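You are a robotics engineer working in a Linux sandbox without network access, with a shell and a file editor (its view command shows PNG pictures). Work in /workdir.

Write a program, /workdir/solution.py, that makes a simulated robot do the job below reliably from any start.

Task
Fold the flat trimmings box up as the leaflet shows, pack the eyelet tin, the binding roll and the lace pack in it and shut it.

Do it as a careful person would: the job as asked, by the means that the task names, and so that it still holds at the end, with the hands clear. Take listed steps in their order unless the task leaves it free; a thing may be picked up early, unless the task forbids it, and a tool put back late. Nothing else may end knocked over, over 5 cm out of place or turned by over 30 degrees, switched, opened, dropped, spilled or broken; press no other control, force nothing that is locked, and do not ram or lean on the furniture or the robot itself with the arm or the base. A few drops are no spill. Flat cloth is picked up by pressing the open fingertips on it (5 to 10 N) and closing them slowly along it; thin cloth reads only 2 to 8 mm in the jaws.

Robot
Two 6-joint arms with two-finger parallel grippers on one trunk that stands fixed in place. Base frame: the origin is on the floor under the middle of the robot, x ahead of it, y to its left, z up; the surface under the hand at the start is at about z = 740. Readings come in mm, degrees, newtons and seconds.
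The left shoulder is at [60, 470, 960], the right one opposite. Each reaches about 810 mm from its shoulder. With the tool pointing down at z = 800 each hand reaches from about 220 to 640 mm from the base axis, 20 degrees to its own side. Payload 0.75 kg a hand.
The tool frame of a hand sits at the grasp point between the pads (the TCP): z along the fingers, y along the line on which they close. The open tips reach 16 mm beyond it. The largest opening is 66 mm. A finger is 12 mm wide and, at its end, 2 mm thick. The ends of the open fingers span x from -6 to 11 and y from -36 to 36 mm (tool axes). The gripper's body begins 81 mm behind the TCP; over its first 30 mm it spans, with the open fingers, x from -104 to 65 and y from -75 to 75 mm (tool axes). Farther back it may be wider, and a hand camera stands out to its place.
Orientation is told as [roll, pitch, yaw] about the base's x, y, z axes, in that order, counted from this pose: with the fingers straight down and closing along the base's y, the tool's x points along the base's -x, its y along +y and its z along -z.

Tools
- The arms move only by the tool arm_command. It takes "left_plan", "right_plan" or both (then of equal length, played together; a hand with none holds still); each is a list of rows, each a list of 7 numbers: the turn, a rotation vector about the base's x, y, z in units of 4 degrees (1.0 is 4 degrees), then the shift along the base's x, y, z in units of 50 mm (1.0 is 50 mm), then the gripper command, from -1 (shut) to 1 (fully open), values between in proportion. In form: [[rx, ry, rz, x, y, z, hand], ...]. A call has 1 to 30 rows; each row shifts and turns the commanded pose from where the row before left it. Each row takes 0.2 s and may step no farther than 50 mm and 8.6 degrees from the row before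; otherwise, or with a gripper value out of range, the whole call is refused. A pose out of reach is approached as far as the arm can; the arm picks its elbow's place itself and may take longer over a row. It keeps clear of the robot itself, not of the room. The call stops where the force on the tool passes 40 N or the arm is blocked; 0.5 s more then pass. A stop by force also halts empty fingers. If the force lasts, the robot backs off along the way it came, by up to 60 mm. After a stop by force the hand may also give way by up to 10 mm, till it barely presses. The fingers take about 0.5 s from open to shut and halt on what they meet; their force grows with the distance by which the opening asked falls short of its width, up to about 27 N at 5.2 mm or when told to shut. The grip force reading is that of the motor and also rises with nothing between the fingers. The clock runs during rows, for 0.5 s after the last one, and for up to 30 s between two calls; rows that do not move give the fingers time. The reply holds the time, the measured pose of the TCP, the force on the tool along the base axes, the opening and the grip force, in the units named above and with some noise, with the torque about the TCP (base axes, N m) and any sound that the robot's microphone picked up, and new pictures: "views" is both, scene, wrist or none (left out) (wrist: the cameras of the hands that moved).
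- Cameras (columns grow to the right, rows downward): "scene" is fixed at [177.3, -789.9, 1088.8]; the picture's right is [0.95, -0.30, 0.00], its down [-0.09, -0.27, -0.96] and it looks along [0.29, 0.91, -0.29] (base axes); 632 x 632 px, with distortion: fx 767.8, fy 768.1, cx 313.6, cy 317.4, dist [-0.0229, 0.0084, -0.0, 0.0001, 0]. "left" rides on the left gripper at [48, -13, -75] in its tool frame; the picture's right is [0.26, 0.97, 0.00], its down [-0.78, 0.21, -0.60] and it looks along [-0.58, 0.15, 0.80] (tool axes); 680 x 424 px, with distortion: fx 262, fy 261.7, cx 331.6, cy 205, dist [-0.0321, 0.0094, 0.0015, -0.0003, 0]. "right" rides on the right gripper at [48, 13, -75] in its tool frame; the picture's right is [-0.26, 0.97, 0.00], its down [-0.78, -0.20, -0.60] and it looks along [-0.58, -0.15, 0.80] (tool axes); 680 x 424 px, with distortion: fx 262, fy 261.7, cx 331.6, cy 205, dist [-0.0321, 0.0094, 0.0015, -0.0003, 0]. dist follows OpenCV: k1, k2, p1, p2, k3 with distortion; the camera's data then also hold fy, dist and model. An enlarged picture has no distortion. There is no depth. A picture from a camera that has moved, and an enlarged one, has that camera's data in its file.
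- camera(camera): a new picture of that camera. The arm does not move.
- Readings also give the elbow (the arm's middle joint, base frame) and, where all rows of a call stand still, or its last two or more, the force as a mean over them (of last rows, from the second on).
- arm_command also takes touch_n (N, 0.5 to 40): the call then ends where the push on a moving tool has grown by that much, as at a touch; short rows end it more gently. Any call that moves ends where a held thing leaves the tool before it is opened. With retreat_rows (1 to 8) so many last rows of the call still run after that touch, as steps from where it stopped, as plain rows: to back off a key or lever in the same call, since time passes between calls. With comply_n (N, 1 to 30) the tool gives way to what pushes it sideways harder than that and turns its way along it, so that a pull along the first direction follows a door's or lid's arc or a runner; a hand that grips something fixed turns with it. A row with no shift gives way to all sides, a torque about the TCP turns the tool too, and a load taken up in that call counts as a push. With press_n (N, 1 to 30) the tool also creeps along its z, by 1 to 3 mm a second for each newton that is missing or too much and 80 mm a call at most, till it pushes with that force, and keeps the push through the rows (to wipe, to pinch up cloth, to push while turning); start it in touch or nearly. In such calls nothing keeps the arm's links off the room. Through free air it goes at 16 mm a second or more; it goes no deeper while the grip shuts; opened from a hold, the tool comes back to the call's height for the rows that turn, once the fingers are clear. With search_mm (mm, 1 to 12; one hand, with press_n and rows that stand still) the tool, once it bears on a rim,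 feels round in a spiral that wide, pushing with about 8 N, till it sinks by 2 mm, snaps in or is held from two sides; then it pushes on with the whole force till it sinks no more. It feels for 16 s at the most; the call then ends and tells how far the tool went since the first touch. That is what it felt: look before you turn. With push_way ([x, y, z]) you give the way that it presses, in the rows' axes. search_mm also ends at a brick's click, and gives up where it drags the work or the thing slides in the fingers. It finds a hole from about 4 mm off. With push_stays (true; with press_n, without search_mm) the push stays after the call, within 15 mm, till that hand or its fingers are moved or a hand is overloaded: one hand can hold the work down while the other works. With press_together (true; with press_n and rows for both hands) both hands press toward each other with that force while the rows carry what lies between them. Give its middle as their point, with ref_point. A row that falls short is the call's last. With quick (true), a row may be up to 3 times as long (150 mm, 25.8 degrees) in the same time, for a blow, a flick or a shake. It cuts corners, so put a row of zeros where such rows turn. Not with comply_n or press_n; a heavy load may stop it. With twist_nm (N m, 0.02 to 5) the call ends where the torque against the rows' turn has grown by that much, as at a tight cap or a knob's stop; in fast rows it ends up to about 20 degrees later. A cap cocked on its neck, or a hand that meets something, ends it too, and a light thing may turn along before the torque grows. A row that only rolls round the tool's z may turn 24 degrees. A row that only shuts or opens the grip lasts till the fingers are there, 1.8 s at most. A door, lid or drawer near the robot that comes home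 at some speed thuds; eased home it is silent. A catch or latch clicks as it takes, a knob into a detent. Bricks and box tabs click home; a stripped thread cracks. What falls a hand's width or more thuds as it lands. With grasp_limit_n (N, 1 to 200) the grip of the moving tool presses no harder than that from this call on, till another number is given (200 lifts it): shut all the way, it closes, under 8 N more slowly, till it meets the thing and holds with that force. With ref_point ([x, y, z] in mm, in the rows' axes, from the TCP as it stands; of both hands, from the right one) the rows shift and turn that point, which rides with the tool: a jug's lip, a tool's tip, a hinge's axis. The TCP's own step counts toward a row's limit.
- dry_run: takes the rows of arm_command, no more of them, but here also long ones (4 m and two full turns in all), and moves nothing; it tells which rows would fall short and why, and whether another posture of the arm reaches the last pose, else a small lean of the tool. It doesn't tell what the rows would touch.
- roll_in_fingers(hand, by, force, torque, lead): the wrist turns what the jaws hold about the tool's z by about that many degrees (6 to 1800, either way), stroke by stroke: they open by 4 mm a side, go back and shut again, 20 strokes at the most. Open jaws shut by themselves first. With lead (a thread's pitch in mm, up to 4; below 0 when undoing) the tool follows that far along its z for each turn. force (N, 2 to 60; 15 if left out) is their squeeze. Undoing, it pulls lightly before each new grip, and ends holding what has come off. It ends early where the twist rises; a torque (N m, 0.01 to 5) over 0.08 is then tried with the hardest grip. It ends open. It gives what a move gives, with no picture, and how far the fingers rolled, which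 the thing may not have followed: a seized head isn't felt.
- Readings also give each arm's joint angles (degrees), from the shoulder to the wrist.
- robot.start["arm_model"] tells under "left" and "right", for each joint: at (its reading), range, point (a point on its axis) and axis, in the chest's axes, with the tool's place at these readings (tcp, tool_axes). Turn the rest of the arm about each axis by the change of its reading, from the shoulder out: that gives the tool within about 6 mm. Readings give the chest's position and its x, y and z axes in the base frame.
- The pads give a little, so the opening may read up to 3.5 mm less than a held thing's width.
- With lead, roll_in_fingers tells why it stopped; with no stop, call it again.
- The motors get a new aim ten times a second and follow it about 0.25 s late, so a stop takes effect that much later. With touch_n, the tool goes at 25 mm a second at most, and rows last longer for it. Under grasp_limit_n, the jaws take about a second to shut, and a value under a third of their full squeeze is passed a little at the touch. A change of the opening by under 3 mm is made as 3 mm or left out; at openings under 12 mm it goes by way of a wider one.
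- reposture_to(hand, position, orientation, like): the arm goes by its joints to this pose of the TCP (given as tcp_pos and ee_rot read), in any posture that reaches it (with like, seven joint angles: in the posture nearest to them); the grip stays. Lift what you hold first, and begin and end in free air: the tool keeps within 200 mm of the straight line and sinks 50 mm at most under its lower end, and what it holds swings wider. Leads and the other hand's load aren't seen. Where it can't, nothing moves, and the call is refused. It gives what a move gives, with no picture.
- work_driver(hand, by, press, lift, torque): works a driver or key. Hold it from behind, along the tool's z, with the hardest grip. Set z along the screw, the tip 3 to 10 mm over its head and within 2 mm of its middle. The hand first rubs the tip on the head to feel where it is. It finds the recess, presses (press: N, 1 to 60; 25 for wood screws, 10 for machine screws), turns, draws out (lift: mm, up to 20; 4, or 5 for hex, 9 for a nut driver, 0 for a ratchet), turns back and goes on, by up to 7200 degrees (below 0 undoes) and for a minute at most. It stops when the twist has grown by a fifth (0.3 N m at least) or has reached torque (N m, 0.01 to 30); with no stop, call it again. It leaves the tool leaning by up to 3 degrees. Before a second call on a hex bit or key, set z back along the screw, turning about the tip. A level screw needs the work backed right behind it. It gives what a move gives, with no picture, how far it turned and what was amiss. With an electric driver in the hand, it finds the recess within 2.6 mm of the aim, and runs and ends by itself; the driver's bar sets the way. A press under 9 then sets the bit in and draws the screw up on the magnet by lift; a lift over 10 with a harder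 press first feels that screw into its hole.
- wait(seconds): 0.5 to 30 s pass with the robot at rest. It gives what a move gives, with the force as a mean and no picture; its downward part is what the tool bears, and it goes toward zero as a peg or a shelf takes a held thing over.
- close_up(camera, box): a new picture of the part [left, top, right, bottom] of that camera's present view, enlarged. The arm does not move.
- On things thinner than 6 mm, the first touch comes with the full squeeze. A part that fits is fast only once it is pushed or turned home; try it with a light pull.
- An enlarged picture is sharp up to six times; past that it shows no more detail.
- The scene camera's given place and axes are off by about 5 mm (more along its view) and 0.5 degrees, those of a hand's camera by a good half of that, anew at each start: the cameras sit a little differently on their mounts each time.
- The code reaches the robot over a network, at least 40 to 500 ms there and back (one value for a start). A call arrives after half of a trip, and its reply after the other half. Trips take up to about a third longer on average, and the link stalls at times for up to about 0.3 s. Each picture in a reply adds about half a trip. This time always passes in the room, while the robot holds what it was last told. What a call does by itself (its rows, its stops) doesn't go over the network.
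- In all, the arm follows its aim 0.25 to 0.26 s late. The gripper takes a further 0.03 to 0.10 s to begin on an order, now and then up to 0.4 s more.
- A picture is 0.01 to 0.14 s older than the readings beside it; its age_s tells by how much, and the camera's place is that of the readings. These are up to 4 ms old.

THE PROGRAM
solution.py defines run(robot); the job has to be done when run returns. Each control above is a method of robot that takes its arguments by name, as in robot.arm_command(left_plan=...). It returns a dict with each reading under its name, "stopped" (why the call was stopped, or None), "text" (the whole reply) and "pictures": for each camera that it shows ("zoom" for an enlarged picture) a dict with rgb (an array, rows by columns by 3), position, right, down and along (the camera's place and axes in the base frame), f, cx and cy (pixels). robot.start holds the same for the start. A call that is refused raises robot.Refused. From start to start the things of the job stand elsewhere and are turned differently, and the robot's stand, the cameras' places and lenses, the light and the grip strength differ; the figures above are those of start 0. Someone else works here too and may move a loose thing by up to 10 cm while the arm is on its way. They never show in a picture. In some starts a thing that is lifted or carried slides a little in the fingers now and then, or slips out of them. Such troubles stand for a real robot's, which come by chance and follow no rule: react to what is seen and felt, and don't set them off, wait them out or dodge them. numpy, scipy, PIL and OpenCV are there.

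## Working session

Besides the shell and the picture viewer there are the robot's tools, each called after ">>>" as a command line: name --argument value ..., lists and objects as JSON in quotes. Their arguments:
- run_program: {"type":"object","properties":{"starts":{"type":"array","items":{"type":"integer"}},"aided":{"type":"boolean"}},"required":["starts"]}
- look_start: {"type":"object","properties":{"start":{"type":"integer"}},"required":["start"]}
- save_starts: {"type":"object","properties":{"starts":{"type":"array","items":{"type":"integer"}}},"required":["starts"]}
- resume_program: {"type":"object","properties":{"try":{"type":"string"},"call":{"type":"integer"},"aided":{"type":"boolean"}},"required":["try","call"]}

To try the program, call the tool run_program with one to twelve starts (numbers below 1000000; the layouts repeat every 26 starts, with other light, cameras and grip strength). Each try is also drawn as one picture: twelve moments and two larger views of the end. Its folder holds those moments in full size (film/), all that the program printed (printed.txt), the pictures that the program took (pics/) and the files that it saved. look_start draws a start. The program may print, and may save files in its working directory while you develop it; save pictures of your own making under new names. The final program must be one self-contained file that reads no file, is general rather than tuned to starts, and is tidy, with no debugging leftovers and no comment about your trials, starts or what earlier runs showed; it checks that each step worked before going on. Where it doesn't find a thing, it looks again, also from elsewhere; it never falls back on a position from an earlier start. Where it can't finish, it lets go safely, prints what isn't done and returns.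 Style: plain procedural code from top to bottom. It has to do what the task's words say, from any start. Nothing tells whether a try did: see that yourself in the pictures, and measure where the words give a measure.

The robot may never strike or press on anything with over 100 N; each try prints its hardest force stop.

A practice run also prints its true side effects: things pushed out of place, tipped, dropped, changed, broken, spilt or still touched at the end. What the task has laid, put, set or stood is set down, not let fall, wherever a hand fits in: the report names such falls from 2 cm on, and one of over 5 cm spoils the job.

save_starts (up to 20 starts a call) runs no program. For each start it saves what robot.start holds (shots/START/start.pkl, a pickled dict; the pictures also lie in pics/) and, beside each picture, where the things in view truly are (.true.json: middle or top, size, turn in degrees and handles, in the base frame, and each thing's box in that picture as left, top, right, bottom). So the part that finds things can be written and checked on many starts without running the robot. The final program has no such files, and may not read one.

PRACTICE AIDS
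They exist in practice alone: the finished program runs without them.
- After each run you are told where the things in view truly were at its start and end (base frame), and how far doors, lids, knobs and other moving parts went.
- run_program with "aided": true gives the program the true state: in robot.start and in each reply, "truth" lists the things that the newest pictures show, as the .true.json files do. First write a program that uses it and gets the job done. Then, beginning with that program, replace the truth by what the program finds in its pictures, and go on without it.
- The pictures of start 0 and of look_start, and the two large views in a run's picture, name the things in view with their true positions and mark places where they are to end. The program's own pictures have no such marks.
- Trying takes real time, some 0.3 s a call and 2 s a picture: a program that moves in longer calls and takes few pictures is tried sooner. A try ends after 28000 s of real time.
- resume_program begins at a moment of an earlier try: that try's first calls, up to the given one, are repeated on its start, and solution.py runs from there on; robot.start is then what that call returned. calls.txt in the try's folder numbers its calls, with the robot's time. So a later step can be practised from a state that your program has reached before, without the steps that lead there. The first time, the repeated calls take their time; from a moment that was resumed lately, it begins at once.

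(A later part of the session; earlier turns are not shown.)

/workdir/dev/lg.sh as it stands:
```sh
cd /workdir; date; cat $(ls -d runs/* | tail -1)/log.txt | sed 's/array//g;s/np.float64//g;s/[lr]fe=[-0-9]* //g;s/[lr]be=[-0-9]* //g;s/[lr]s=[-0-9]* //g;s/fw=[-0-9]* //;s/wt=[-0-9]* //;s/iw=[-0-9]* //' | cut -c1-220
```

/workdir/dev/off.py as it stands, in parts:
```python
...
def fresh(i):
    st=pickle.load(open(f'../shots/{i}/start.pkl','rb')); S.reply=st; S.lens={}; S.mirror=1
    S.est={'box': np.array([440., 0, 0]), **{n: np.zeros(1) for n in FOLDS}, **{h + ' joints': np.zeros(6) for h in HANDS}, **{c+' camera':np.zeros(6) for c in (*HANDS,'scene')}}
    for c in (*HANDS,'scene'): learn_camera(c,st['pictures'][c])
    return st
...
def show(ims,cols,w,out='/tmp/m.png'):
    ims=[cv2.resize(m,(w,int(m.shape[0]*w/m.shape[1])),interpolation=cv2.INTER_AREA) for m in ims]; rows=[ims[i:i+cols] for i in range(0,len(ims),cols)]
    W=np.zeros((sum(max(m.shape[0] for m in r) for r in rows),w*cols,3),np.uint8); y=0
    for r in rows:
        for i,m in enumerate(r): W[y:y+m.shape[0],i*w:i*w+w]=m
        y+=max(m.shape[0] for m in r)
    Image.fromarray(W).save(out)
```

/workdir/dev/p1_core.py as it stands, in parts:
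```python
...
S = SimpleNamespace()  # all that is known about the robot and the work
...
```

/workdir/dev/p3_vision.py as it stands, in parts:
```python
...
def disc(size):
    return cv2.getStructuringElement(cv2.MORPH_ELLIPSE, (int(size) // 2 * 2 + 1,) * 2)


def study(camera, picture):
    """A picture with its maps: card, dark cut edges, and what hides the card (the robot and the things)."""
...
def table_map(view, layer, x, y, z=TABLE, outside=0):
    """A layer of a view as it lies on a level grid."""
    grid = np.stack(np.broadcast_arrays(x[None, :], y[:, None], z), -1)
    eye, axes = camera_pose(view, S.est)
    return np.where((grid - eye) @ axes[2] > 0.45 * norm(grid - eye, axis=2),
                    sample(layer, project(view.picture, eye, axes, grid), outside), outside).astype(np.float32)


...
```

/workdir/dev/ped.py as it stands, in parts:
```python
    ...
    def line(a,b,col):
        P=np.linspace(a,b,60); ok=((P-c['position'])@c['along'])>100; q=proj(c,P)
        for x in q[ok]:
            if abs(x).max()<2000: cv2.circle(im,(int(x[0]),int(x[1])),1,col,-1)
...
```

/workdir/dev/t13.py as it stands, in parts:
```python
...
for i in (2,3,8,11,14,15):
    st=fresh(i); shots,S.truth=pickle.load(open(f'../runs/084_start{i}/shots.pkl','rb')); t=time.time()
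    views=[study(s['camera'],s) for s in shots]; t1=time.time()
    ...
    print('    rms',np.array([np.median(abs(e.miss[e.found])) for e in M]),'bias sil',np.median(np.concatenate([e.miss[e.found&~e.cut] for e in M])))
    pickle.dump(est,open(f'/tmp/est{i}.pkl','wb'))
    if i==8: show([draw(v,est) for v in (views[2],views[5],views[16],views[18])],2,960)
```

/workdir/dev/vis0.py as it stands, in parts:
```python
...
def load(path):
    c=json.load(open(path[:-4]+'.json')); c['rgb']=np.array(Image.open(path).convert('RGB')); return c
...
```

View /tmp/m.png

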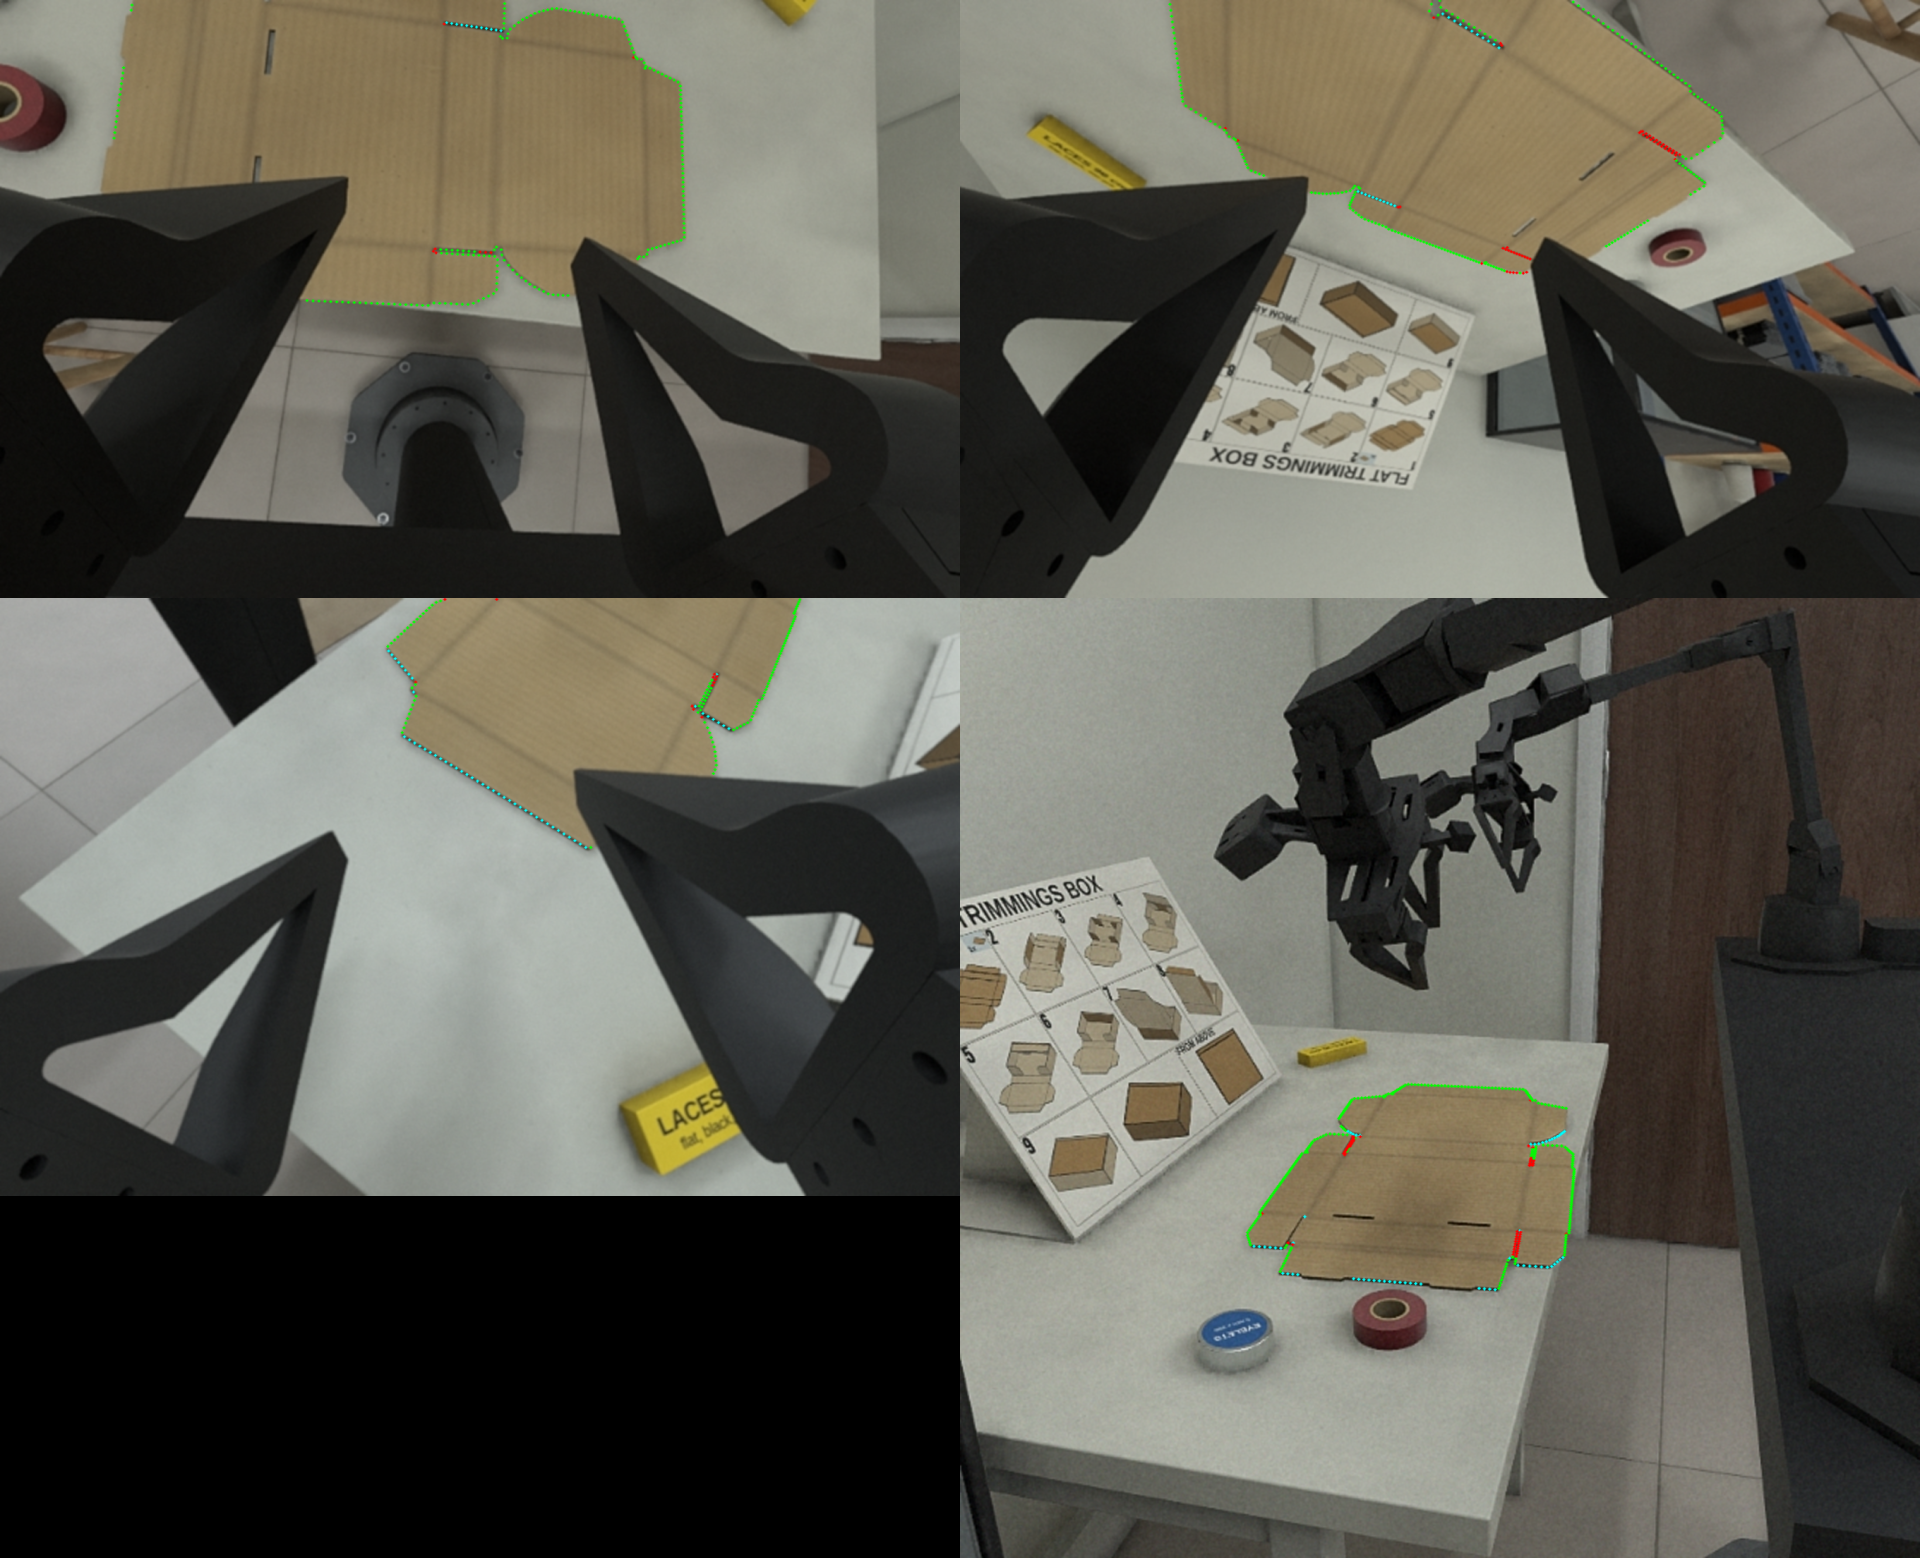

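View /workdir/start0/pics/000_scene.png

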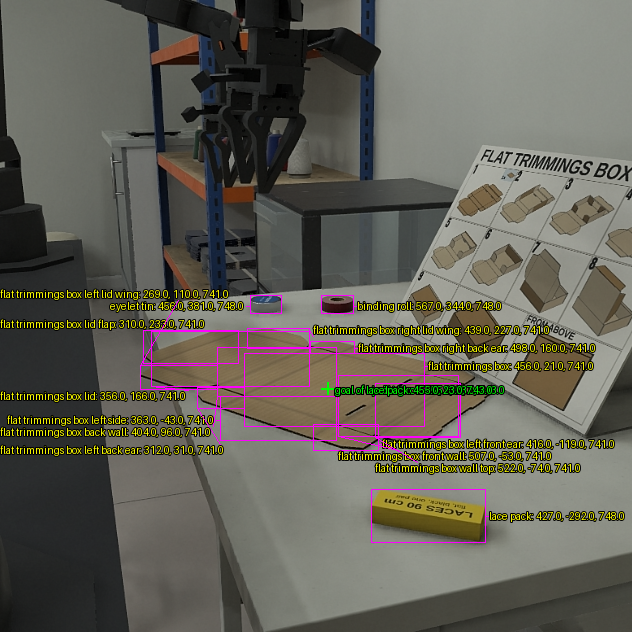

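```bash
cd /workdir; ls shots/0 shots/0/pics; cat > /tmp/a.py <<'E'
import json,glob,numpy as np
for i in range(16):
    T={}
    for f in glob.glob(f'shots/{i}/**/*.true.json',recursive=True):
        d=json.load(open(f))
        for t in (d if isinstance(d,list) else d.get('things',d)): T[t['name']]=t
    if i==0:
        for k,v in T.items(): print(k,v) if 'box ' not in k else 0
    b=T['flat trimmings box']; m=1 if abs(b['yaw'])<90 else -1
    print(i,'m',m,'box',np.round(b['centre'][:2]),round(b['yaw']),*[(k[:5],*[int(x) for x in T[k]['centre'][:2]],int(T[k]['yaw'])) for k in ('eyelet tin','binding roll','lace pack') if k in T])
E
python3 /tmp/a.py
```

```text
shots/0:
pics
start.pkl

shots/0/pics:
000_left.json
000_left.png
000_left.true.json
000_right.json
000_right.png
000_right.true.json
000_scene.json
000_scene.png
000_scene.true.json
flat trimmings box {'name': 'flat trimmings box', 'centre': [456.0, 21.0, 741.0], 'size': [183.0, 138.0, 3.0], 'yaw': 35.0, 'tilt': 0, 'foot_top_z': [740.0, 743.0], 'box': [-23, -14, 172, 144]}
eyelet tin {'name': 'eyelet tin', 'centre': [456.0, 381.0, 748.0], 'size': [51.0, 51.0, 17.0], 'yaw': -119.0, 'tilt': 0, 'foot_top_z': [740.0, 757.0], 'box': [358, 141, 401, 184]}
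binding roll {'name': 'binding roll', 'centre': [567.0, 344.0, 748.0], 'size': [52.0, 49.0, 16.0], 'yaw': -175.0, 'tilt': 0, 'foot_top_z': [740.0, 756.0], 'box': [307, 205, 344, 241]}
lace pack {'name': 'lace pack', 'centre': [427.0, -292.0, 748.0], 'size': [90.0, 28.0, 17.0], 'yaw': 143.0, 'tilt': 0, 'foot_top_z': [740.0, 757.0]}
0 m 1 box [456.  21.] 35 ('eyele', 456, 381, -119) ('bindi', 567, 344, -175) ('lace ', 427, -292, 143)
1 m -1 box [468.  48.] -175 ('eyele', 398, 343, -143) ('bindi', 467, 263, -171) ('lace ', 529, -277, 28)
2 m -1 box [368.   9.] 159 ('eyele', 617, 252, -89) ('bindi', 412, 291, 39) ('lace ', 406, -317, -149)
3 m 1 box [426. -73.] 7 ('eyele', 518, 302, -46) ('bindi', 367, 329, -154) ('lace ', 424, -354, -29)
4 m -1 box [416. 110.] -150 ('eyele', 353, 347, -18) ('bindi', 553, 292, -115) ('lace ', 410, -364, -176)
5 m -1 box [447.  36.] -164 ('eyele', 424, 238, 51) ('bindi', 542, 286, 19) ('lace ', 494, -308, 47)
6 m -1 box [407. 105.] 176 ('eyele', 625, 258, -170) ('bindi', 557, 379, -10) ('lace ', 448, -272, -165)
7 m 1 box [485. -57.] 17 ('eyele', 415, 290, -12) ('bindi', 636, 310, -97) ('lace ', 358, -322, 177)
8 m -1 box [448. 152.] -176 ('eyele', 513, 417, 45) ('bindi', 417, 370, 169) ('lace ', 659, -201, 55)
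9 m -1 box [427. 142.] 179 ('eyele', 509, 352, 152) ('bindi', 628, 211, 14) ('lace ', 460, -325, -2)
10 m -1 box [420.  31.] -166 ('eyele', 458, 246, 118) ('bindi', 609, 140, -27) ('lace ', 509, -344, 142)
11 m -1 box [432.  -6.] -155 ('eyele', 339, 248, -1) ('bindi', 578, 341, -50) ('lace ', 563, -360, -56)
12 m 1 box [473. -41.] 16 ('eyele', 585, 226, 68) ('bindi', 534, 325, -151) ('lace ', 640, -329, 112)
13 m 1 box [369. -16.] -34 ('eyele', 531, 287, 35) ('bindi', 290, 377, -54) ('lace ', 440, -303, 158)
14 m 1 box [ 480. -144.] 19 ('eyele', 595, 287, -75) ('bindi', 502, 170, -160) ('lace ', 572, -345, -153)
15 m 1 box [474. -16.] -10 ('eyele', 379, 342, -113) ('bindi', 629, 287, 77) ('lace ', 426, -299, 54)
```

```bash
cd /workdir/dev; cat > t14.py <<'E'
exec(open('off.py').read())
ims=[]
x,y=np.arange(100,900,3.),np.arange(-750,750,3.)
for i in (2,3,8,11,14,15):
    st=fresh(i); shots,S.truth=pickle.load(open(f'../runs/084_start{i}/shots.pkl','rb')); S.est=pickle.load(open(f'/tmp/est{i}.pkl','rb'))
    views=[study(s['camera'],s) for s in shots]
    L=[]
    for v in views:
        rgb=np.stack([table_map(v,v.picture['rgb'][...,c].astype(np.float32)/S.lens[v.camera].light*170,x,y,outside=np.nan) for c in range(3)],-1)
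        dark=table_map(v,cv2.dilate((v.light<0.3).astype(np.float32),disc(7)),x,y,outside=1)
        rgb[dark>0.1]=np.nan; L.append(rgb)
    m=np.nan_to_num(np.nanmedian(L,0)).clip(0,255).astype(np.uint8).transpose(1,0,2)[::-1,::-1].copy()
    for X in range(200,900,100): cv2.line(m,(0,int((897-X)/3)),(500,int((897-X)/3)),(0,0,255),1) if X%200==0 else 0
    for Y in range(-600,700,200): cv2.line(m,(int((747-Y)/3),0),(int((747-Y)/3),300),(0,0,255) if Y else (255,0,0),1)
    cv2.putText(m,str(i),(5,20),0,0.7,(255,255,0),2); ims.append(m)
show(ims,2,900)
E
python3 t14.py 2>&1 | grep -v Warn | tail
```

```text
  m=np.nan_to_num(np.nanmedian(L,0)).clip(0,255).astype(np.uint8).transpose(1,0,2)[::-1,::-1].copy()
```

View /tmp/m.png

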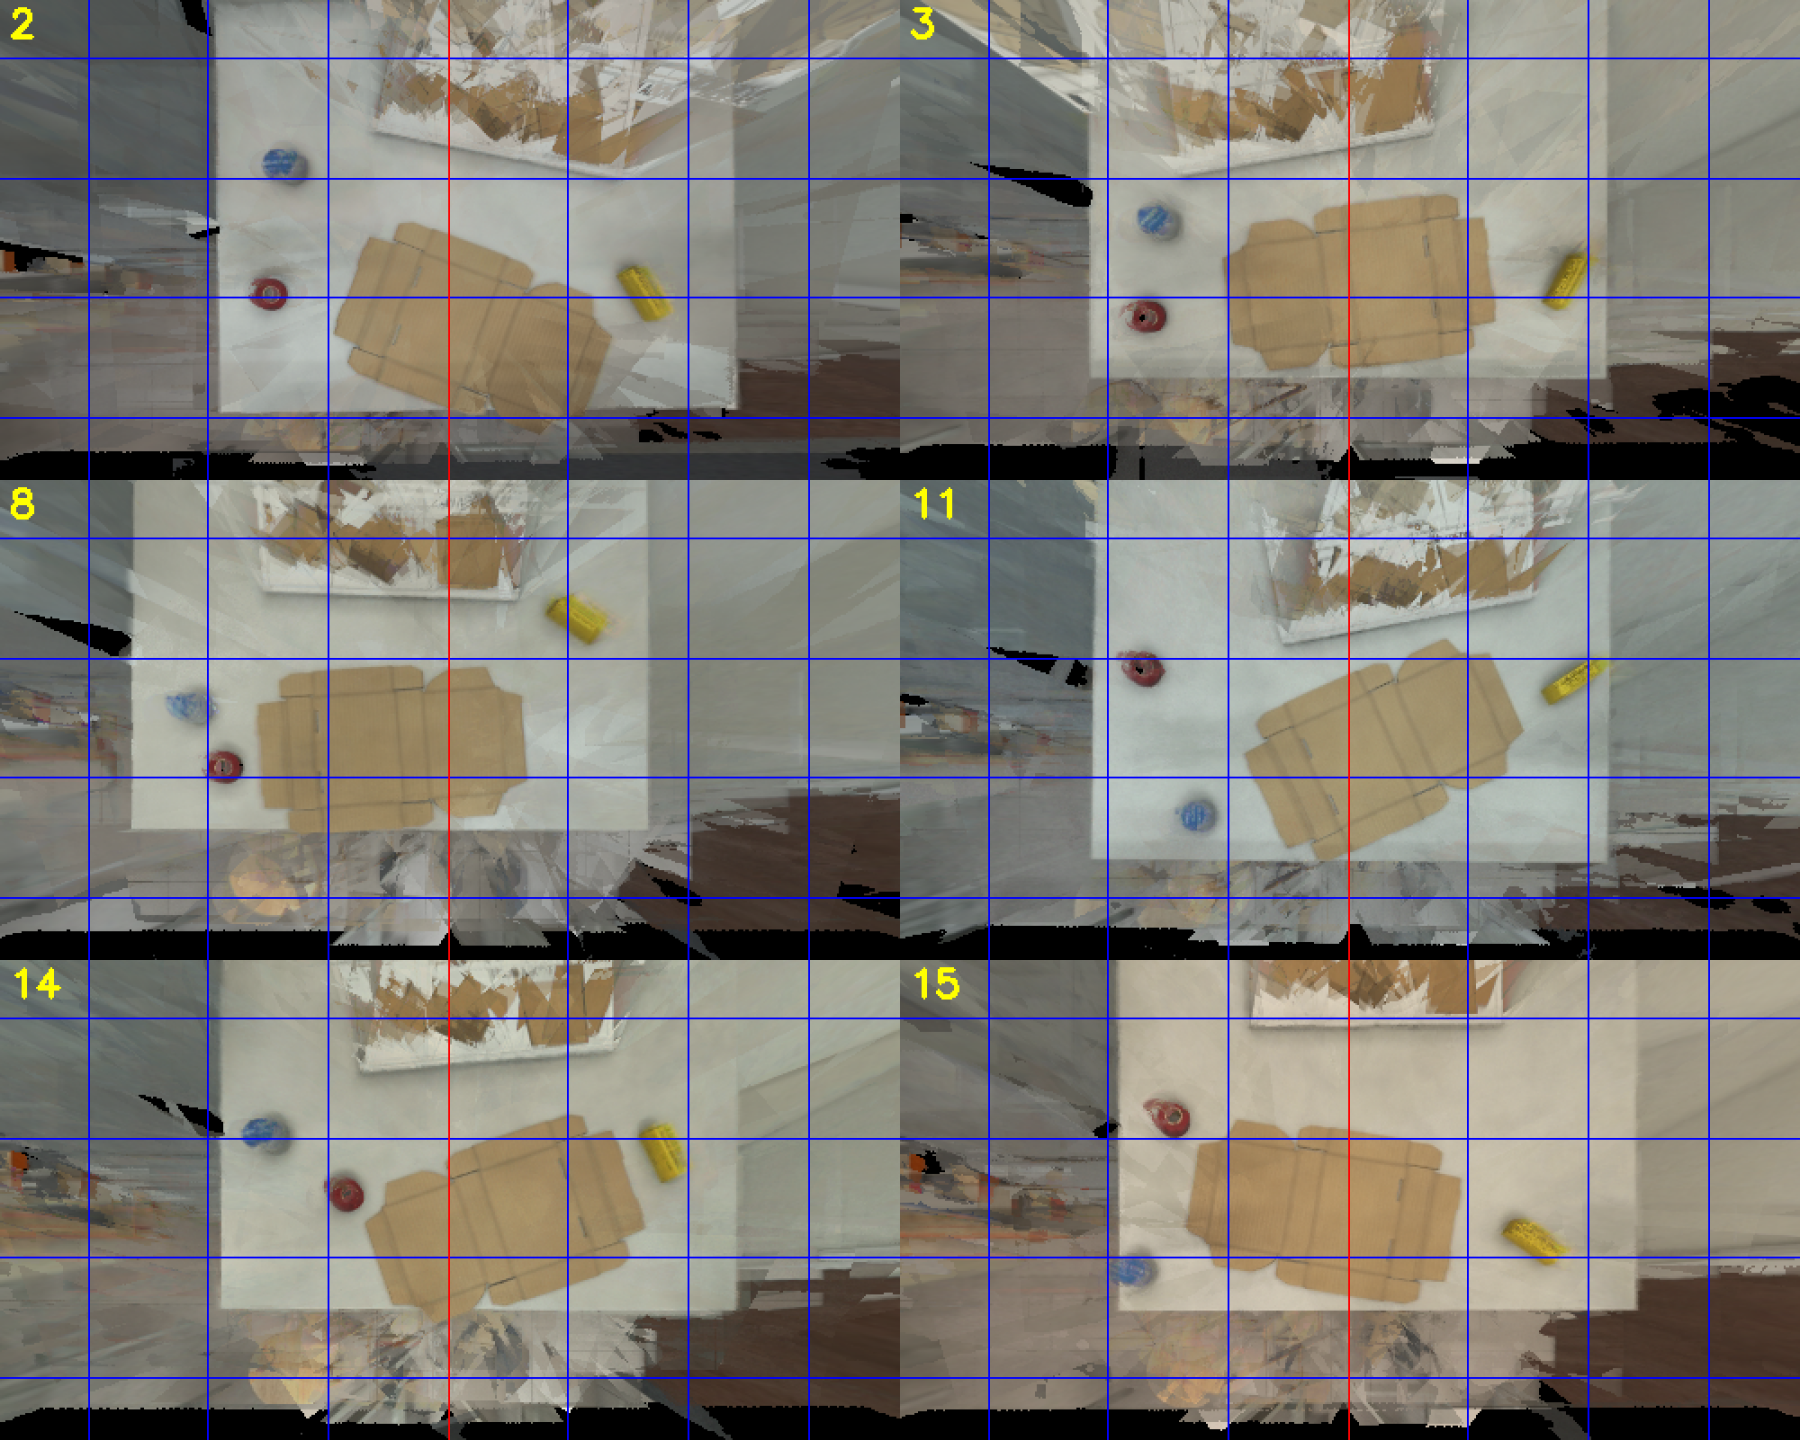

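```bash
cd /workdir; for f in 40 41 42 44 45 48 49 50 51 52 53; do echo "### e$f"; cat dev/e$f.py | cut -c1-260; done; ls runs | tail -35 | tr '\n' ' '
```

```text
### e40
def follow(h, path, most=6, gain=0.6):
    F = ZERO
    for p, R, g, push, tag in path:
        move(h, (p, R, g, F + push), step=5, turn=4)
        if S.r['stopped'] and 'held thing' in S.r['stopped']: move(h, (p, R, g, F + push), step=5, turn=4)
        if S.r['stopped']: return False
        F = F + gain * stiffness(h) @ (p - pose(h)[0]); F = F * min(1, most / norm(F))
        if S.verbose: sh((tag, (S.B[1].T @ F).round(1)), h)
    return True
def run(robot):
    init(robot,'/workdir/runs/056_start15/state288.pkl'); truebox()
    h='right'; e=D(0,-1); t=D(-1,0); S.verbose=1
    key=np.array([(68,52,6,29,38,30,0,1),(84,50,8,28,35,44,0,1),(88,56,8,20,40,38,1,0),(89,75,8,12,40,28,5,0),(90,97,10,11,40,26,9,0),(90,97,40,14,30,23,6,0),(90,97,65,19,12,17,2,0),(90,95,85,24,0,10,0,0)],float)
    def at(k,along=25,flip=1):
        f,c,i,r,lean,gap,F,closed=[np.interp(k,range(len(key)),x) for x in key.T]
        d=lambda a: cos(a)*e+sin(a)*UP
        B=W(0,-69,1.45)+43.1*d(f)+6.7*d(f+c)+r*d(f+c+i)-1.45*d(f+c+i+90)+2*e*closed+2.5*UP*min(1,(270-f-c-i)/60)
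        R=hand(e,lean,t,along,flip)
        return mid(B,R,-e,gap),R,gap,-F*UP,(round(f),round(c),round(i))
    if follow(h,[at(k) for k in [0.5,1,1.5,2,2.5,3,3.5,4,4,4.5,5,5.5,6,6.5,7]],5):
        move(h,(W(0,-65.7,20),hand(e,0,t,25,1),0,ZERO),(),(),views='both'); sh('pinched',h)
        move(h,(None,None,30),()); sh('open',h); move(h,(pose(h)[0]+50*UP,),step=10,views='both'); sh('released',h)
### e41
def follow(h, path, axes, most=6, gain=0.7):
    F = ZERO; A = np.array(axes)
    for p, R, g, push, tag in path:
        move(h, (p, R, g, F + push), step=5, turn=4)
        if S.r['stopped']: return False
        F = F + gain * A.T @ np.linalg.solve(A @ np.linalg.inv(stiffness(h)) @ A.T, A @ (p - pose(h)[0])); F = F * min(1, most / norm(F))
        if S.verbose: sh((tag, (S.B[1].T @ F).round(1)), h)
    return True
def run(robot):
    init(robot,'/workdir/runs/056_start15/state288.pkl'); truebox()
    h='right'; e=D(0,-1); t=D(-1,0); S.verbose=1
    key=np.array([(80,34,5,28,38,30,0),(90,32,6,22,38,38,1),(90,45,8,14,38,38,3),(89,55,8,12,38,38,4),(80,48,5,12,38,38,2),(85,72,8,12,38,38,6),(88,97,12,12,38,38,9),(89,97,35,18,25,38,6),(89,97,52,26,10,40,4),(89,95,62,38,0,42,2)],float)
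    def at(k,along=25,flip=1):
        f,c,i,r,lean,gap,F=[np.interp(k,range(len(key)),x) for x in key.T]
        d=lambda a: cos(a)*e+sin(a)*UP; n=-d(f+c+i+90)
        B=W(0,-69,1.45)+43.1*d(f)+6.7*d(f+c)+r*d(f+c+i)+n*1.8+6*sin(along)*n[2]*UP
        R=hand(e,lean,t,along,flip)
        return mid(B,R,-e,gap),R,gap,-F*UP,(round(f),round(c),round(i))
    if follow(h,[at(k) for k in [1,1.5,2,3,4,5,5.5,6,6,6.5,7,7.5,8,8.5,9,9]],[e,UP],5):
        move(h,(W(0,-65.7,9),hand(e,0,t,25,1),42,ZERO)); sh('centred',h)
        move(h,(None,None,0),(),(),views='both'); sh('pinched',h)
        move(h,(None,None,0),(),grasp_limit_n=5); sh('light',h)
        move(h,(None,None,30),(),grasp_limit_n=200); sh('open',h); move(h,(pose(h)[0]+60*UP,),step=10,views='both'); sh('released',h)
### e42
def again(h,s,spot,top,along,flip):
    e = D(s, 0); t = D(0, s); O = W(91.5 * s, -34 if s<0 else 17)
    hold(OTHER[h], *spot, F=20, roll=90*SIDE[OTHER[h]]); R = hand(e, 25, t, along, flip)
    at = sweeper(O, e, R, 30, along, ([0, 30, 60, 130,160], [37, 36, 30, 27,30]))
    travel(h, at(60)[0]+35*UP, R, 30, z=830); move(h, at(60)[:2], step=8)
    f=crank(h, at, [75, 90, 105, 118, 130, 140])
    f=crank(h, at, [145,150,top,top,top],f,0.3,22); wait(4); sh(('top', round(f, 1)), h); S.verbose=0
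    move(h, *[at(a)[:2] + (None, ZERO) for a in (140, 110, 90, 75)], (at(75)[0] + 35 * UP,), step=8); look(); sh('rest', None, False)
def run(robot):
    init(robot,'/workdir/runs/058_start15/state152.pkl'); truebox(); park('left')
    again('left',1,(-10,-45),154,30,1); park('left')
    fold_ear('left',-1,1,148); look(); fold_ear('left',1,1,148); park('left'); unhold('right'); park('right'); look()
    for s in (1,-1):
        grab('left',s,35,6); sh('grabbed','left'); truebox()
        fold_ear('right',s,-1,148); park('right'); let_go('left'); look()
    park('left'); look(); sh('ears')
    log(squeeze('right',W(0,-112.1),D(0,-1),D(-1,0),47.9,20,1,-42,a=9)); look(); sh('sq')
### e44
def run(robot):
    init(robot,'/workdir/runs/067_start15/state237.pkl'); truebox()
    carry('left',(405,-15),30); look(); sh('moved','left'); move('left',(None,None,None,-6*UP))
    fold_ear('right',1,-1,150); park('right'); let_go('left'); look()
    grab('left',-1,20,6,(15,10,0)); sh('grabbed','left'); truebox()
    fold_ear('right',-1,-1,150); park('right'); let_go('left'); look()
    park('left'); look(); sh('ears')
    log(squeeze('right',W(0,-112.1),D(0,-1),D(-1,0),47.9,20,1,-42,a=9)); look(); sh('sq')
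### e45
def run(robot):
    init(robot,'/workdir/runs/068_start15/state302.pkl'); truebox(); S.lost={'left','right'}
    park('right'); park('left'); look()
    grab('left',-1,35,6,(0,)); sh('grabbed','left'); truebox()
    fold_ear('right',-1,-1,150); park('right'); let_go('left'); look()
    park('left'); look(); sh('ears')
    log(squeeze('right',W(0,-112.1),D(0,-1),D(-1,0),47.9,20,1,-42,a=9)); look(); sh('sq')
### e48
def run(robot):
    init(robot,'/workdir/runs/072_start15/state430.pkl'); truebox(); h='right'
    p=W(0,-65.7,46); R=hand(D(-1,0),20,D(0,1),0,1)
    travel(h,p+15*UP,R,0,z=800); settle(h); move(h,(p,),(None,None,None,-26*UP),(),(),step=5); sh('top',h); unhold(h); sh('rest'); park(h); unhold('left'); park('left'); look()
    grab_front(h); carry(h,(530,-82),30); release(h); park(h); look(); sh('moved')
    fold_panel('right',W(-87,180),D(-1,0),D(0,-1),35.2,163,(30,200),'left lid wing')
### e49
def run(robot):
    init(robot,'/workdir/runs/073_start15/state520.pkl'); truebox(); S.verbose=0
    fold_panel('left',W(87,195),D(1,0),D(0,1),35.2,160,(-15,150),'right lid wing')
    fold_panel('left',W(20,240.2),D(0,1),D(-1,0),34.6,115,(0,155),'lid flap')
    grab_front('right'); carry('right',(420,-25),30); release('right'); park('right'); look(); sh('moved')
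### e50
def run(robot):
    init(robot,'/workdir/runs/074_start15/state528.pkl'); truebox(); S.verbose=0
    h='left'; e=D(1,0); t=D(0,1); along=10; flip=1; w=35.2
    def about(c, lean, g, shut=None):
        R = hand(e, lean, t, along, flip); return mid(c, R, -e, g), R, shut
    move(h, (None, None, 0), (), (), grasp_limit_n=13); sh('shut',h)
    g = S.r[h + '_finger_gap']; c = finger(h, -e); a = g - w
    for l in np.linspace(0,-36,7)[1:]:
        move(h, about(c, l, a * cos(l) + np.sqrt(w * w - (a * sin(l)) ** 2)), turn=6.1); sh('leaned',h)
    for i in range(3): wait(2); sh('leaned',h)
### e51
def run(robot):
    init(robot,'/workdir/runs/077_start15/state635.pkl'); truebox(); S.verbose=0
    raise_back(); shut()
### e52
def run(robot):
    init(robot,'/workdir/runs/079_start15/state686.pkl'); S.verbose=1
    h='right'; p,R=pose(h); R=S.goal[h][1]
    move(h,(p,None,None,ZERO),(p+D(0,-45,30),),step=8); sh('off',h)
    move('left',corner(5.5),corner(6),step=8); settle('left',1); sh(6,'left')
    R=hand(D(0,-1),45,D(-1,0),20,1)
    move(h,(flap_at(68,30,27,R)[0]+D(0,-10,0),R),flap_at(68,40,26,R)[:2],step=8); sh('near',h)
    F=crank(h,lambda a: flap_at(68,a,26,R),[52,64,76,88,98,106],0.5,0.03,6)
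    for l,k,r in ((72,6.33,24),(76,6.67,21),(80,7,17)):
        p,R,n=flap_at(l,106,r,R)
        go({'left':[corner(k)],h:[(p,R,0,F*n)]},step=4); sh(l,h); sh(l,'left',False)
    call('camera',camera='right')
    move(h,(None,None,None,ZERO),(pose(h)[0]+D(0,-40,20),),step=8); sh('away',h)
### e53
def run(robot):
    init(robot,'/workdir/runs/080_start15/state714.pkl'); truebox(); S.verbose=1
    h='right'
    move('left',corner(6),step=8); settle('left',1); sh(6,'left'); truebox()
    R=hand(D(0,-1),45,D(-1,0),20,1)
    move(h,(flap_at(68,40,27,R)[0]+D(0,-6,0),R),flap_at(68,55,26,R)[:2],step=8); sh('near',h)
    F=crank(h,lambda a: flap_at(68,a,26,R),[70,84,96,104],0.8,0.03,6)
    for l,k,r in ((72,6.33,24),(76,6.67,21),(80,7,17)):
        p,R,n=flap_at(l,104,r,R)
        go({'left':[corner(k)],h:[(p,R,0,F*n)]},step=4); settle('left',1); sh(l,h); sh(l,'left',False)
    call('camera',camera='right')
    move(h,(None,None,None,ZERO),(pose(h)[0]+D(0,-40,20),),step=8); sh('away',h)
    move('left',corner(8),step=4); sh(8,'left')
    p=W(0,-50,46); R=hand(D(0,-1),25,D(-1,0),20,1)
    move(h,(W(0,-90,90),),(p+30*UP,R),step=8); move(h,(p,),(None,None,None,-6*UP),(),(),step=4); sh('pressed',h)
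    move('left',(S.goal['left'][0]+D(0,40,40),),step=8); sh('left off',h)
    move(h,(None,None,None,ZERO),(pose(h)[0]+40*UP,),step=4); sh('off',h); wait(5); sh('later',h); wait(20); sh('later',h)
    call('camera',camera='right')
057_start15 058_start15 059_start15 060_start15 061_start15 062_start15 063_start15 064_start15 065_start15 066_start15 067_start15 068_start15 069_start15 070_start15 071_start15 072_start15 073_start15 074_start15 075_start15 076_start15 077_start15 078_start15 079_start15 080_start15 081_start15 082_start15 083_start15 084_start11 084_start14 084_start15 084_start2 084_start3 084_start8 085_start15 086_start15 
```

```bash
cd /workdir; for r in 057 058; do echo "## $r"; cat runs/${r}_start15/log.txt | sed 's/array//g;s/np.float64//g' | cut -c1-170 | head -70; done
```

```text
## 057
STOP stopped in row 3 (left hand): the force on the tool passed its limit at 42 N (the readings are from after the stop) (hand on the other arm); the commanded pose is no
132 (145, (7.6)) r [  4.3 -58.3  38.1] [-22.8 -61.9  25.8] err [ 5.  -6.1  4.2] g 30.0 0.0 rs=82 lfe=-12 ls=86 lbe=-12 [393   7 742  20   0]
134 (150, (7.9)) r [  5.8 -58.9  32.6] [-21.3 -62.7  20.3] err [ 4.6 -7.1  0.3] g 30.0 0.1 rs=82 lfe=-12 ls=86 lbe=-12 [393   7 742  20   0]
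136 (154, (7.8)) r [  6.1 -58.9  30.1] [-21.  -62.6  17.8] err [ 3.6 -7.3 -0.7] g 30.0 0.0 rs=82 lfe=-12 ls=86 lbe=-12 [393   7 742  20   0]
138 (158, (8.3)) r [  6.8 -58.6  28.9] [-20.3 -62.4  16.6] err [ 3.1 -7.2 -0.4] g 30.0 0.1 rs=82 lfe=-12 ls=86 lbe=-12 [393   7 742  20   0]
140 (160, (7.6)) r [  8.1 -58.5  27.3] [-19.  -62.3  15.1] err [ 3.7 -7.3 -1. ] g 30.0 0.0 rs=82 lfe=-12 ls=86 lbe=-12 [393   7 742  20   0]
142 (160, (6.4)) r [  7.5 -57.4  27.1] [-19.6 -61.4  14.9] err [ 3.1 -6.3 -1.2] g 30.0 0.1 rs=82 lfe=-12 ls=86 lbe=-12 [393   7 742  20   0]
144 (160, (5.3)) r [  6.5 -56.8  26.9] [-20.7 -60.8  14.9] err [ 2.1 -5.7 -1.3] g 30.0 0.1 rs=82 lfe=-12 ls=86 lbe=-12 [393   7 742  20   0]
146 ('top', (5.3)) r [  6.8 -56.   27.8] [-20.3 -60.   15.7] err [ 2.4 -4.8 -0.5] g 30.0 0.0 rs=82 lfe=-12 ls=86 lbe=-12 [393   7 742  20   0]
148 rest rs=82 lfe=-12 ls=86 lbe=-12 [393   7 742  20   0]
## 058
133 (145, (6.3)) r [-43.8 -34.3  33. ] [-71.5 -34.2  20.3] err [-2.2 -0.3 -1.1] g 30.5 1.1 rs=82 lfe=-12 ls=143 lbe=-19 [430   8 741  29   0]
135 (150, (8.4)) r [-43.3 -34.3  31.8] [-71.2 -33.7  19. ] err [-2.7 -0.1 -0.8] g 30.7 1.3 rs=82 lfe=-12 ls=146 lbe=-28 [430   9 741  30   0]
137 (154, (10.3)) r [-42.2 -34.3  30.7] [-70.3 -33.7  17.8] err [-3.  -0.1 -0.4] g 30.9 1.8 rs=82 lfe=-12 ls=149 lbe=-36 [430   9 741  30   0]
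139 (158, (11.0)) r [-40.9 -34.5  27.4] [-68.4 -33.8  14.9] err [-2.8 -0.2 -1.9] g 30.2 0.5 rs=82 lfe=-12 ls=156 lbe=-64 [430   9 741  30   0]
141 (160, (11.1)) r [-40.1 -34.5  26.8] [-68.  -33.7  14.3] err [-2.8 -0.1 -1.7] g 30.6 1.8 rs=82 lfe=-12 ls=157 lbe=-66 [430   9 741  30   0]
143 (160, (10.8)) r [-40.4 -34.5  26.7] [-68.  -33.7  14.4] err [-2.9 -0.1 -1.7] g 30.2 0.4 rs=82 lfe=-12 ls=157 lbe=-67 [430   9 741  30   0]
145 (160, (10.5)) r [-39.6 -34.4  27.4] [-68.  -33.7  14.5] err [-2.5 -0.  -1.3] g 31.2 2.2 rs=82 lfe=-12 ls=157 lbe=-66 [430   9 741  30   0]
147 ('top', (10.5)) r [-40.  -34.3  27.3] [-67.8 -33.6  14.7] err [-2.6  0.  -1.3] g 30.5 0.7 rs=82 lfe=-12 ls=156 lbe=-66 [430   9 741  30   0]
149 rest rs=82 lfe=-12 ls=93 lbe=-37 [430   9 741  30   0]
```

```bash
cd /workdir; grep -n "drag(" dev/e*.py | cut -c1-260; for r in 046 047 048 049 050 051 052 053 054 055 056; do echo "## $r $(ls runs | grep ^$r)"; cat runs/${r}_*/log.txt | sed 's/array//g;s/np.float64//g' | cut -c1-150 | head -4; done; ls runs/058_start15 | head -30; head -5 runs/058_start15/calls.txt | cut -c1-200
```

```text
dev/e17.py:9:    drag((440,0),25,{'left':(0,170),'right':(0,-130)}); look(); sh('dragged')
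dev/e18.py:18:    drag((432,0),32,{'left':(113,90),'right':(113,-92)}); look(); sh('dragged',see=False)
## 046 046_start15
choose (15, 1) 7.0
level 1.4198084190576377 741.7006694037407 743.9997742922774
229 pressed r [  -0.9 -100.6    4. ] [  -2.5 -165.6    1.7] err [-1.1 -0.1 -0.4] g 65.1 0.7 ls=73 rs=75 lbe=83 rbe=84 lfe=72 rfe=68 [427   3 741  31  
230 closed r [  -0.7 -101.     3.8] [  -2.1 -159.9    1.3] err [-0.9  1.1 -0.5] g 58.9 15.5 ls=73 rs=75 lbe=83 rbe=84 lfe=72 rfe=68 [427   3 741  31  
## 047 047_start15
level 2.049306169740068 741.7322943706889 743.9646536888812
230 pressed r [  -0.9 -117.1    3.9] [  -1.9 -167.4    1.9] err [-0.8 -0.3 -0.2] g 50.3 0.6 ls=73 rs=75 lbe=83 rbe=84 lfe=72 rfe=68 [427   3 742  31  
233 closed r [  -0.9 -117.3    4.1] [  -1.9 -159.8    2.3] err [-0.8 -2.5 -0.1] g 42.5 7.9 ls=73 rs=75 lbe=83 rbe=84 lfe=72 rfe=68 [427   3 742  31   
235 shut r [  -0.9 -117.3    4. ] [  -1.9 -159.8    2.2] err [-0.8 -0.4 -0.1] g 42.5 7.8 ls=73 rs=75 lbe=83 rbe=84 lfe=72 rfe=68 [427   3 742  31   0]
## 048 048_start15
choose (25, 1) 3.6
297 ((0, 0, 35), ([-2.2, -0.3,  2.3])) r [  -0.3 -152.4    7.7]  err [ 0.2 -0.4 -2.9] g 0.0 16.1 ls=73 rs=75 lbe=83 rbe=83 lfe=72 rfe=68 iw=35 [427   
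299 ((10, 3, 41), ([-2.8, -0.3,  3.4])) r [  -1.2 -143.5   27. ] [  -1.2 -146.3   24.6] err [-0.7 -1.5 -2.5] g 3.7 0.0 ls=73 rs=75 lbe=83 fw=8 rbe=83 
301 ((20, 6, 47), ([-2.3,  0. ,  3.9])) r [  -1.6 -130.5   42.1] [  -1.7 -135.7   37.7] err [-1.2 -2.3 -2.2] g 6.8 0.2 ls=73 rs=75 lbe=83 fw=15 rbe=83
## 049 049_start15
251 wiggle r [  -0.5 -117.4    3.7] [   3.4 -158.9    2.5] err [-1.5 -0.2 -0.8] g 41.7 12.1 ls=73 rs=75 lbe=83 rbe=83 lfe=72 rfe=68 iw=14 [427   3 742
253 wiggle r [  -1.1 -120.8    4.1] [  -6.3 -158.     4.3] err [-0.9 -1.8  0.3] g 37.6 11.4 ls=73 rs=75 lbe=83 rbe=83 lfe=72 rfe=68 iw=21 [428   3 742
255 wiggle r [  -1.1 -119.8    3.8] [   2.  -157.1    2.8] err [-2.1 -2.4 -0.6] g 37.5 13.1 ls=73 rs=75 lbe=83 rbe=83 lfe=72 rfe=68 iw=22 [427   3 742
257 wiggle r [   2.5 -120.7    4.4] [  -1.3 -155.8    4.8] err [-0.7 -3.1  0.7] g 35.3 10.2 ls=73 rs=75 lbe=83 rbe=83 lfe=72 rfe=68 iw=26 [427   2 742
## 050 050_start15
24 start  [433   8 741  29   0]
choose (20, 1) 5.1
level 1.444184567659598 742.0736734107354 744.5455432690379
31 pressed r [-141.   -49.1    1.7] [-77.4 -47.6   4.2] err [-0.2 -0.8 -0.8] g 63.7 0.0  [433   8 741  29   0]
## 051 051_start15
choose (10, 60) 5.2
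141 ('top', (0.0)) l [-90.1  78.   16.5]  err [-23.7   4.2  -3.7] g 0.0 14.3 rs=82 fw=2 bw=-7 l=6 lfe=-12 ls=105 lbe=30 [452 -10 743  28   2]
143 rest l [-78.8 102.7  55.3]  err [-2.3 -2.6  0.1] g 0.0 14.8 rs=82 lfe=-12 ls=86 lbe=14 [451  -6 741  25   0]
choose (0, 0) 11.3
## 052 052_start15
choose (20, 15, 1) 6.2
140 ('top', (0.4)) l [-53.3  48.8  14.5]  err [ 0.7  0.5 -0.5] g 0.0 14.2 rs=82 lfe=-12 ls=82 lbe=138 [430   8 741  29   0]
142 rest l [-74.1  95.9  53.9]  err [-1.1  1.1 -1.9] g 0.0 14.0 rs=82 lfe=-12 ls=79 lbe=80 [430   8 741  29   0]
choose (20, 15, 1) 14.5
## 053 053_start15
choose (0, 1) 13.0
205 grabbed l [-93.2  37.7  18.5] [-95.2  37.8  18.5] err [ 0.3 -0.1 -1.5] g 2.0 20.3 rfe=84 rbe=84 rs=82 lfe=-12 ls=89 lbe=80 [433   6 743  29   1]
choose (-20, 35, -1) -3.4
224 ('top', (0.7)) r [-58.7 -38.8  16. ]  err [0.7 1.2 1. ] g 0.0 16.2 rfe=84 rbe=84 rs=82 lfe=137 ls=90 lbe=80 [432  10 742  30   0]
## 054 054_start15
choose (20, 1) 2.2
268 ((0, 0, 27), ([-0.4,  0. ,  0.4])) r [   0.1 -156.7   10.6]  err [ 0.1 -1.  -0.7] g 0.0 15.7 rfe=84 rbe=83 rs=82 iw=27 lfe=78 ls=87 lbe=80 [432   
270 ((0, 0, 36), ([-0.9,  0.3,  1. ])) r [   0.6 -155.8   14.1]  err [ 0.6 -3.9 -0.9] g 0.0 15.1 rfe=84 rbe=83 rs=82 iw=28 lfe=78 ls=87 lbe=80 [432   
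272 ((0, 0, 45), ([-0.6,  1. ,  0.7])) r [   1.  -153.7   18.2]  err [ 1.  -6.4  0.1] g 0.0 15.2 rfe=84 rbe=83 rs=82 fw=2 wt=2 iw=32 lfe=78 ls=87 lbe=
## 055 055_start15
level 1.367648479831613 742.42106425437 744.6806137015325
244 leaned r [  -2.9 -111.6    4.5] [  -3.2 -144.5   34.4] err [-2.  -5.1 -3.4] g 44.4 7.2 rfe=84 rbe=84 rs=82 wt=35 iw=12 lfe=78 ls=87 lbe=80 [432   
253 leaned r [  -1.7 -111.2    4.2] [  -2.8 -143.8   33.9] err [-1.2 -7.6 -0.8] g 44.2 7.4 rfe=84 rbe=84 rs=82 wt=39 iw=14 lfe=78 ls=86 lbe=80 [432   
262 leaned r [  -2.  -111.9    4.5] [  -2.8 -144.4   34. ] err [-0.8 -7.6 -0.4] g 43.9 7.6 rfe=84 rbe=84 rs=82 wt=41 iw=15 lfe=78 ls=86 lbe=80 [432   
## 056 056_start15
choose (25, 1) 4.8
272 ((0, 16, 0), ([-1.4, -0.3,  2. ])) r [  -1.5 -158.3    3.2]  err [-1.   0.3 -3.8] g 0.0 14.5 rfe=84 rbe=84 rs=82 wt=16 lfe=78 ls=86 lbe=80 [432  1
274 ((0, 31, 2), ([-3.1, -0.2,  4.2])) r [  -0.5 -156.4   11.7]  err [-0.  -4.4 -4. ] g 0.0 14.7 rfe=84 rbe=84 rs=82 fw=2 wt=20 lfe=78 ls=86 lbe=80 [4
276 ((0, 45, 4), ([-2.2,  1. ,  4.3])) r [  -0.3 -152.7   20.6]  err [  0.2 -10.8  -1.9] g 0.0 15.1 rfe=84 rbe=84 rs=82 fw=4 wt=26 iw=4 lfe=78 ls=86 l
calls.txt
film
film.png
log.txt
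pics
printed.txt
solution.py
state121.pkl
state122.pkl
state123.pkl
state124.pkl
state125.pkl
state126.pkl
state127.pkl
state128.pkl
state129.pkl
state130.pkl
state131.pkl
state132.pkl
state133.pkl
state134.pkl
state135.pkl
state136.pkl
state137.pkl
state138.pkl
state139.pkl
state140.pkl
state141.pkl
state142.pkl
state143.pkl
1 0.9 s reposture_to
2 1.8 s reposture_to
3 5.7 s arm_command
4 8.0 s arm_command
5 11.6 s arm_command
```

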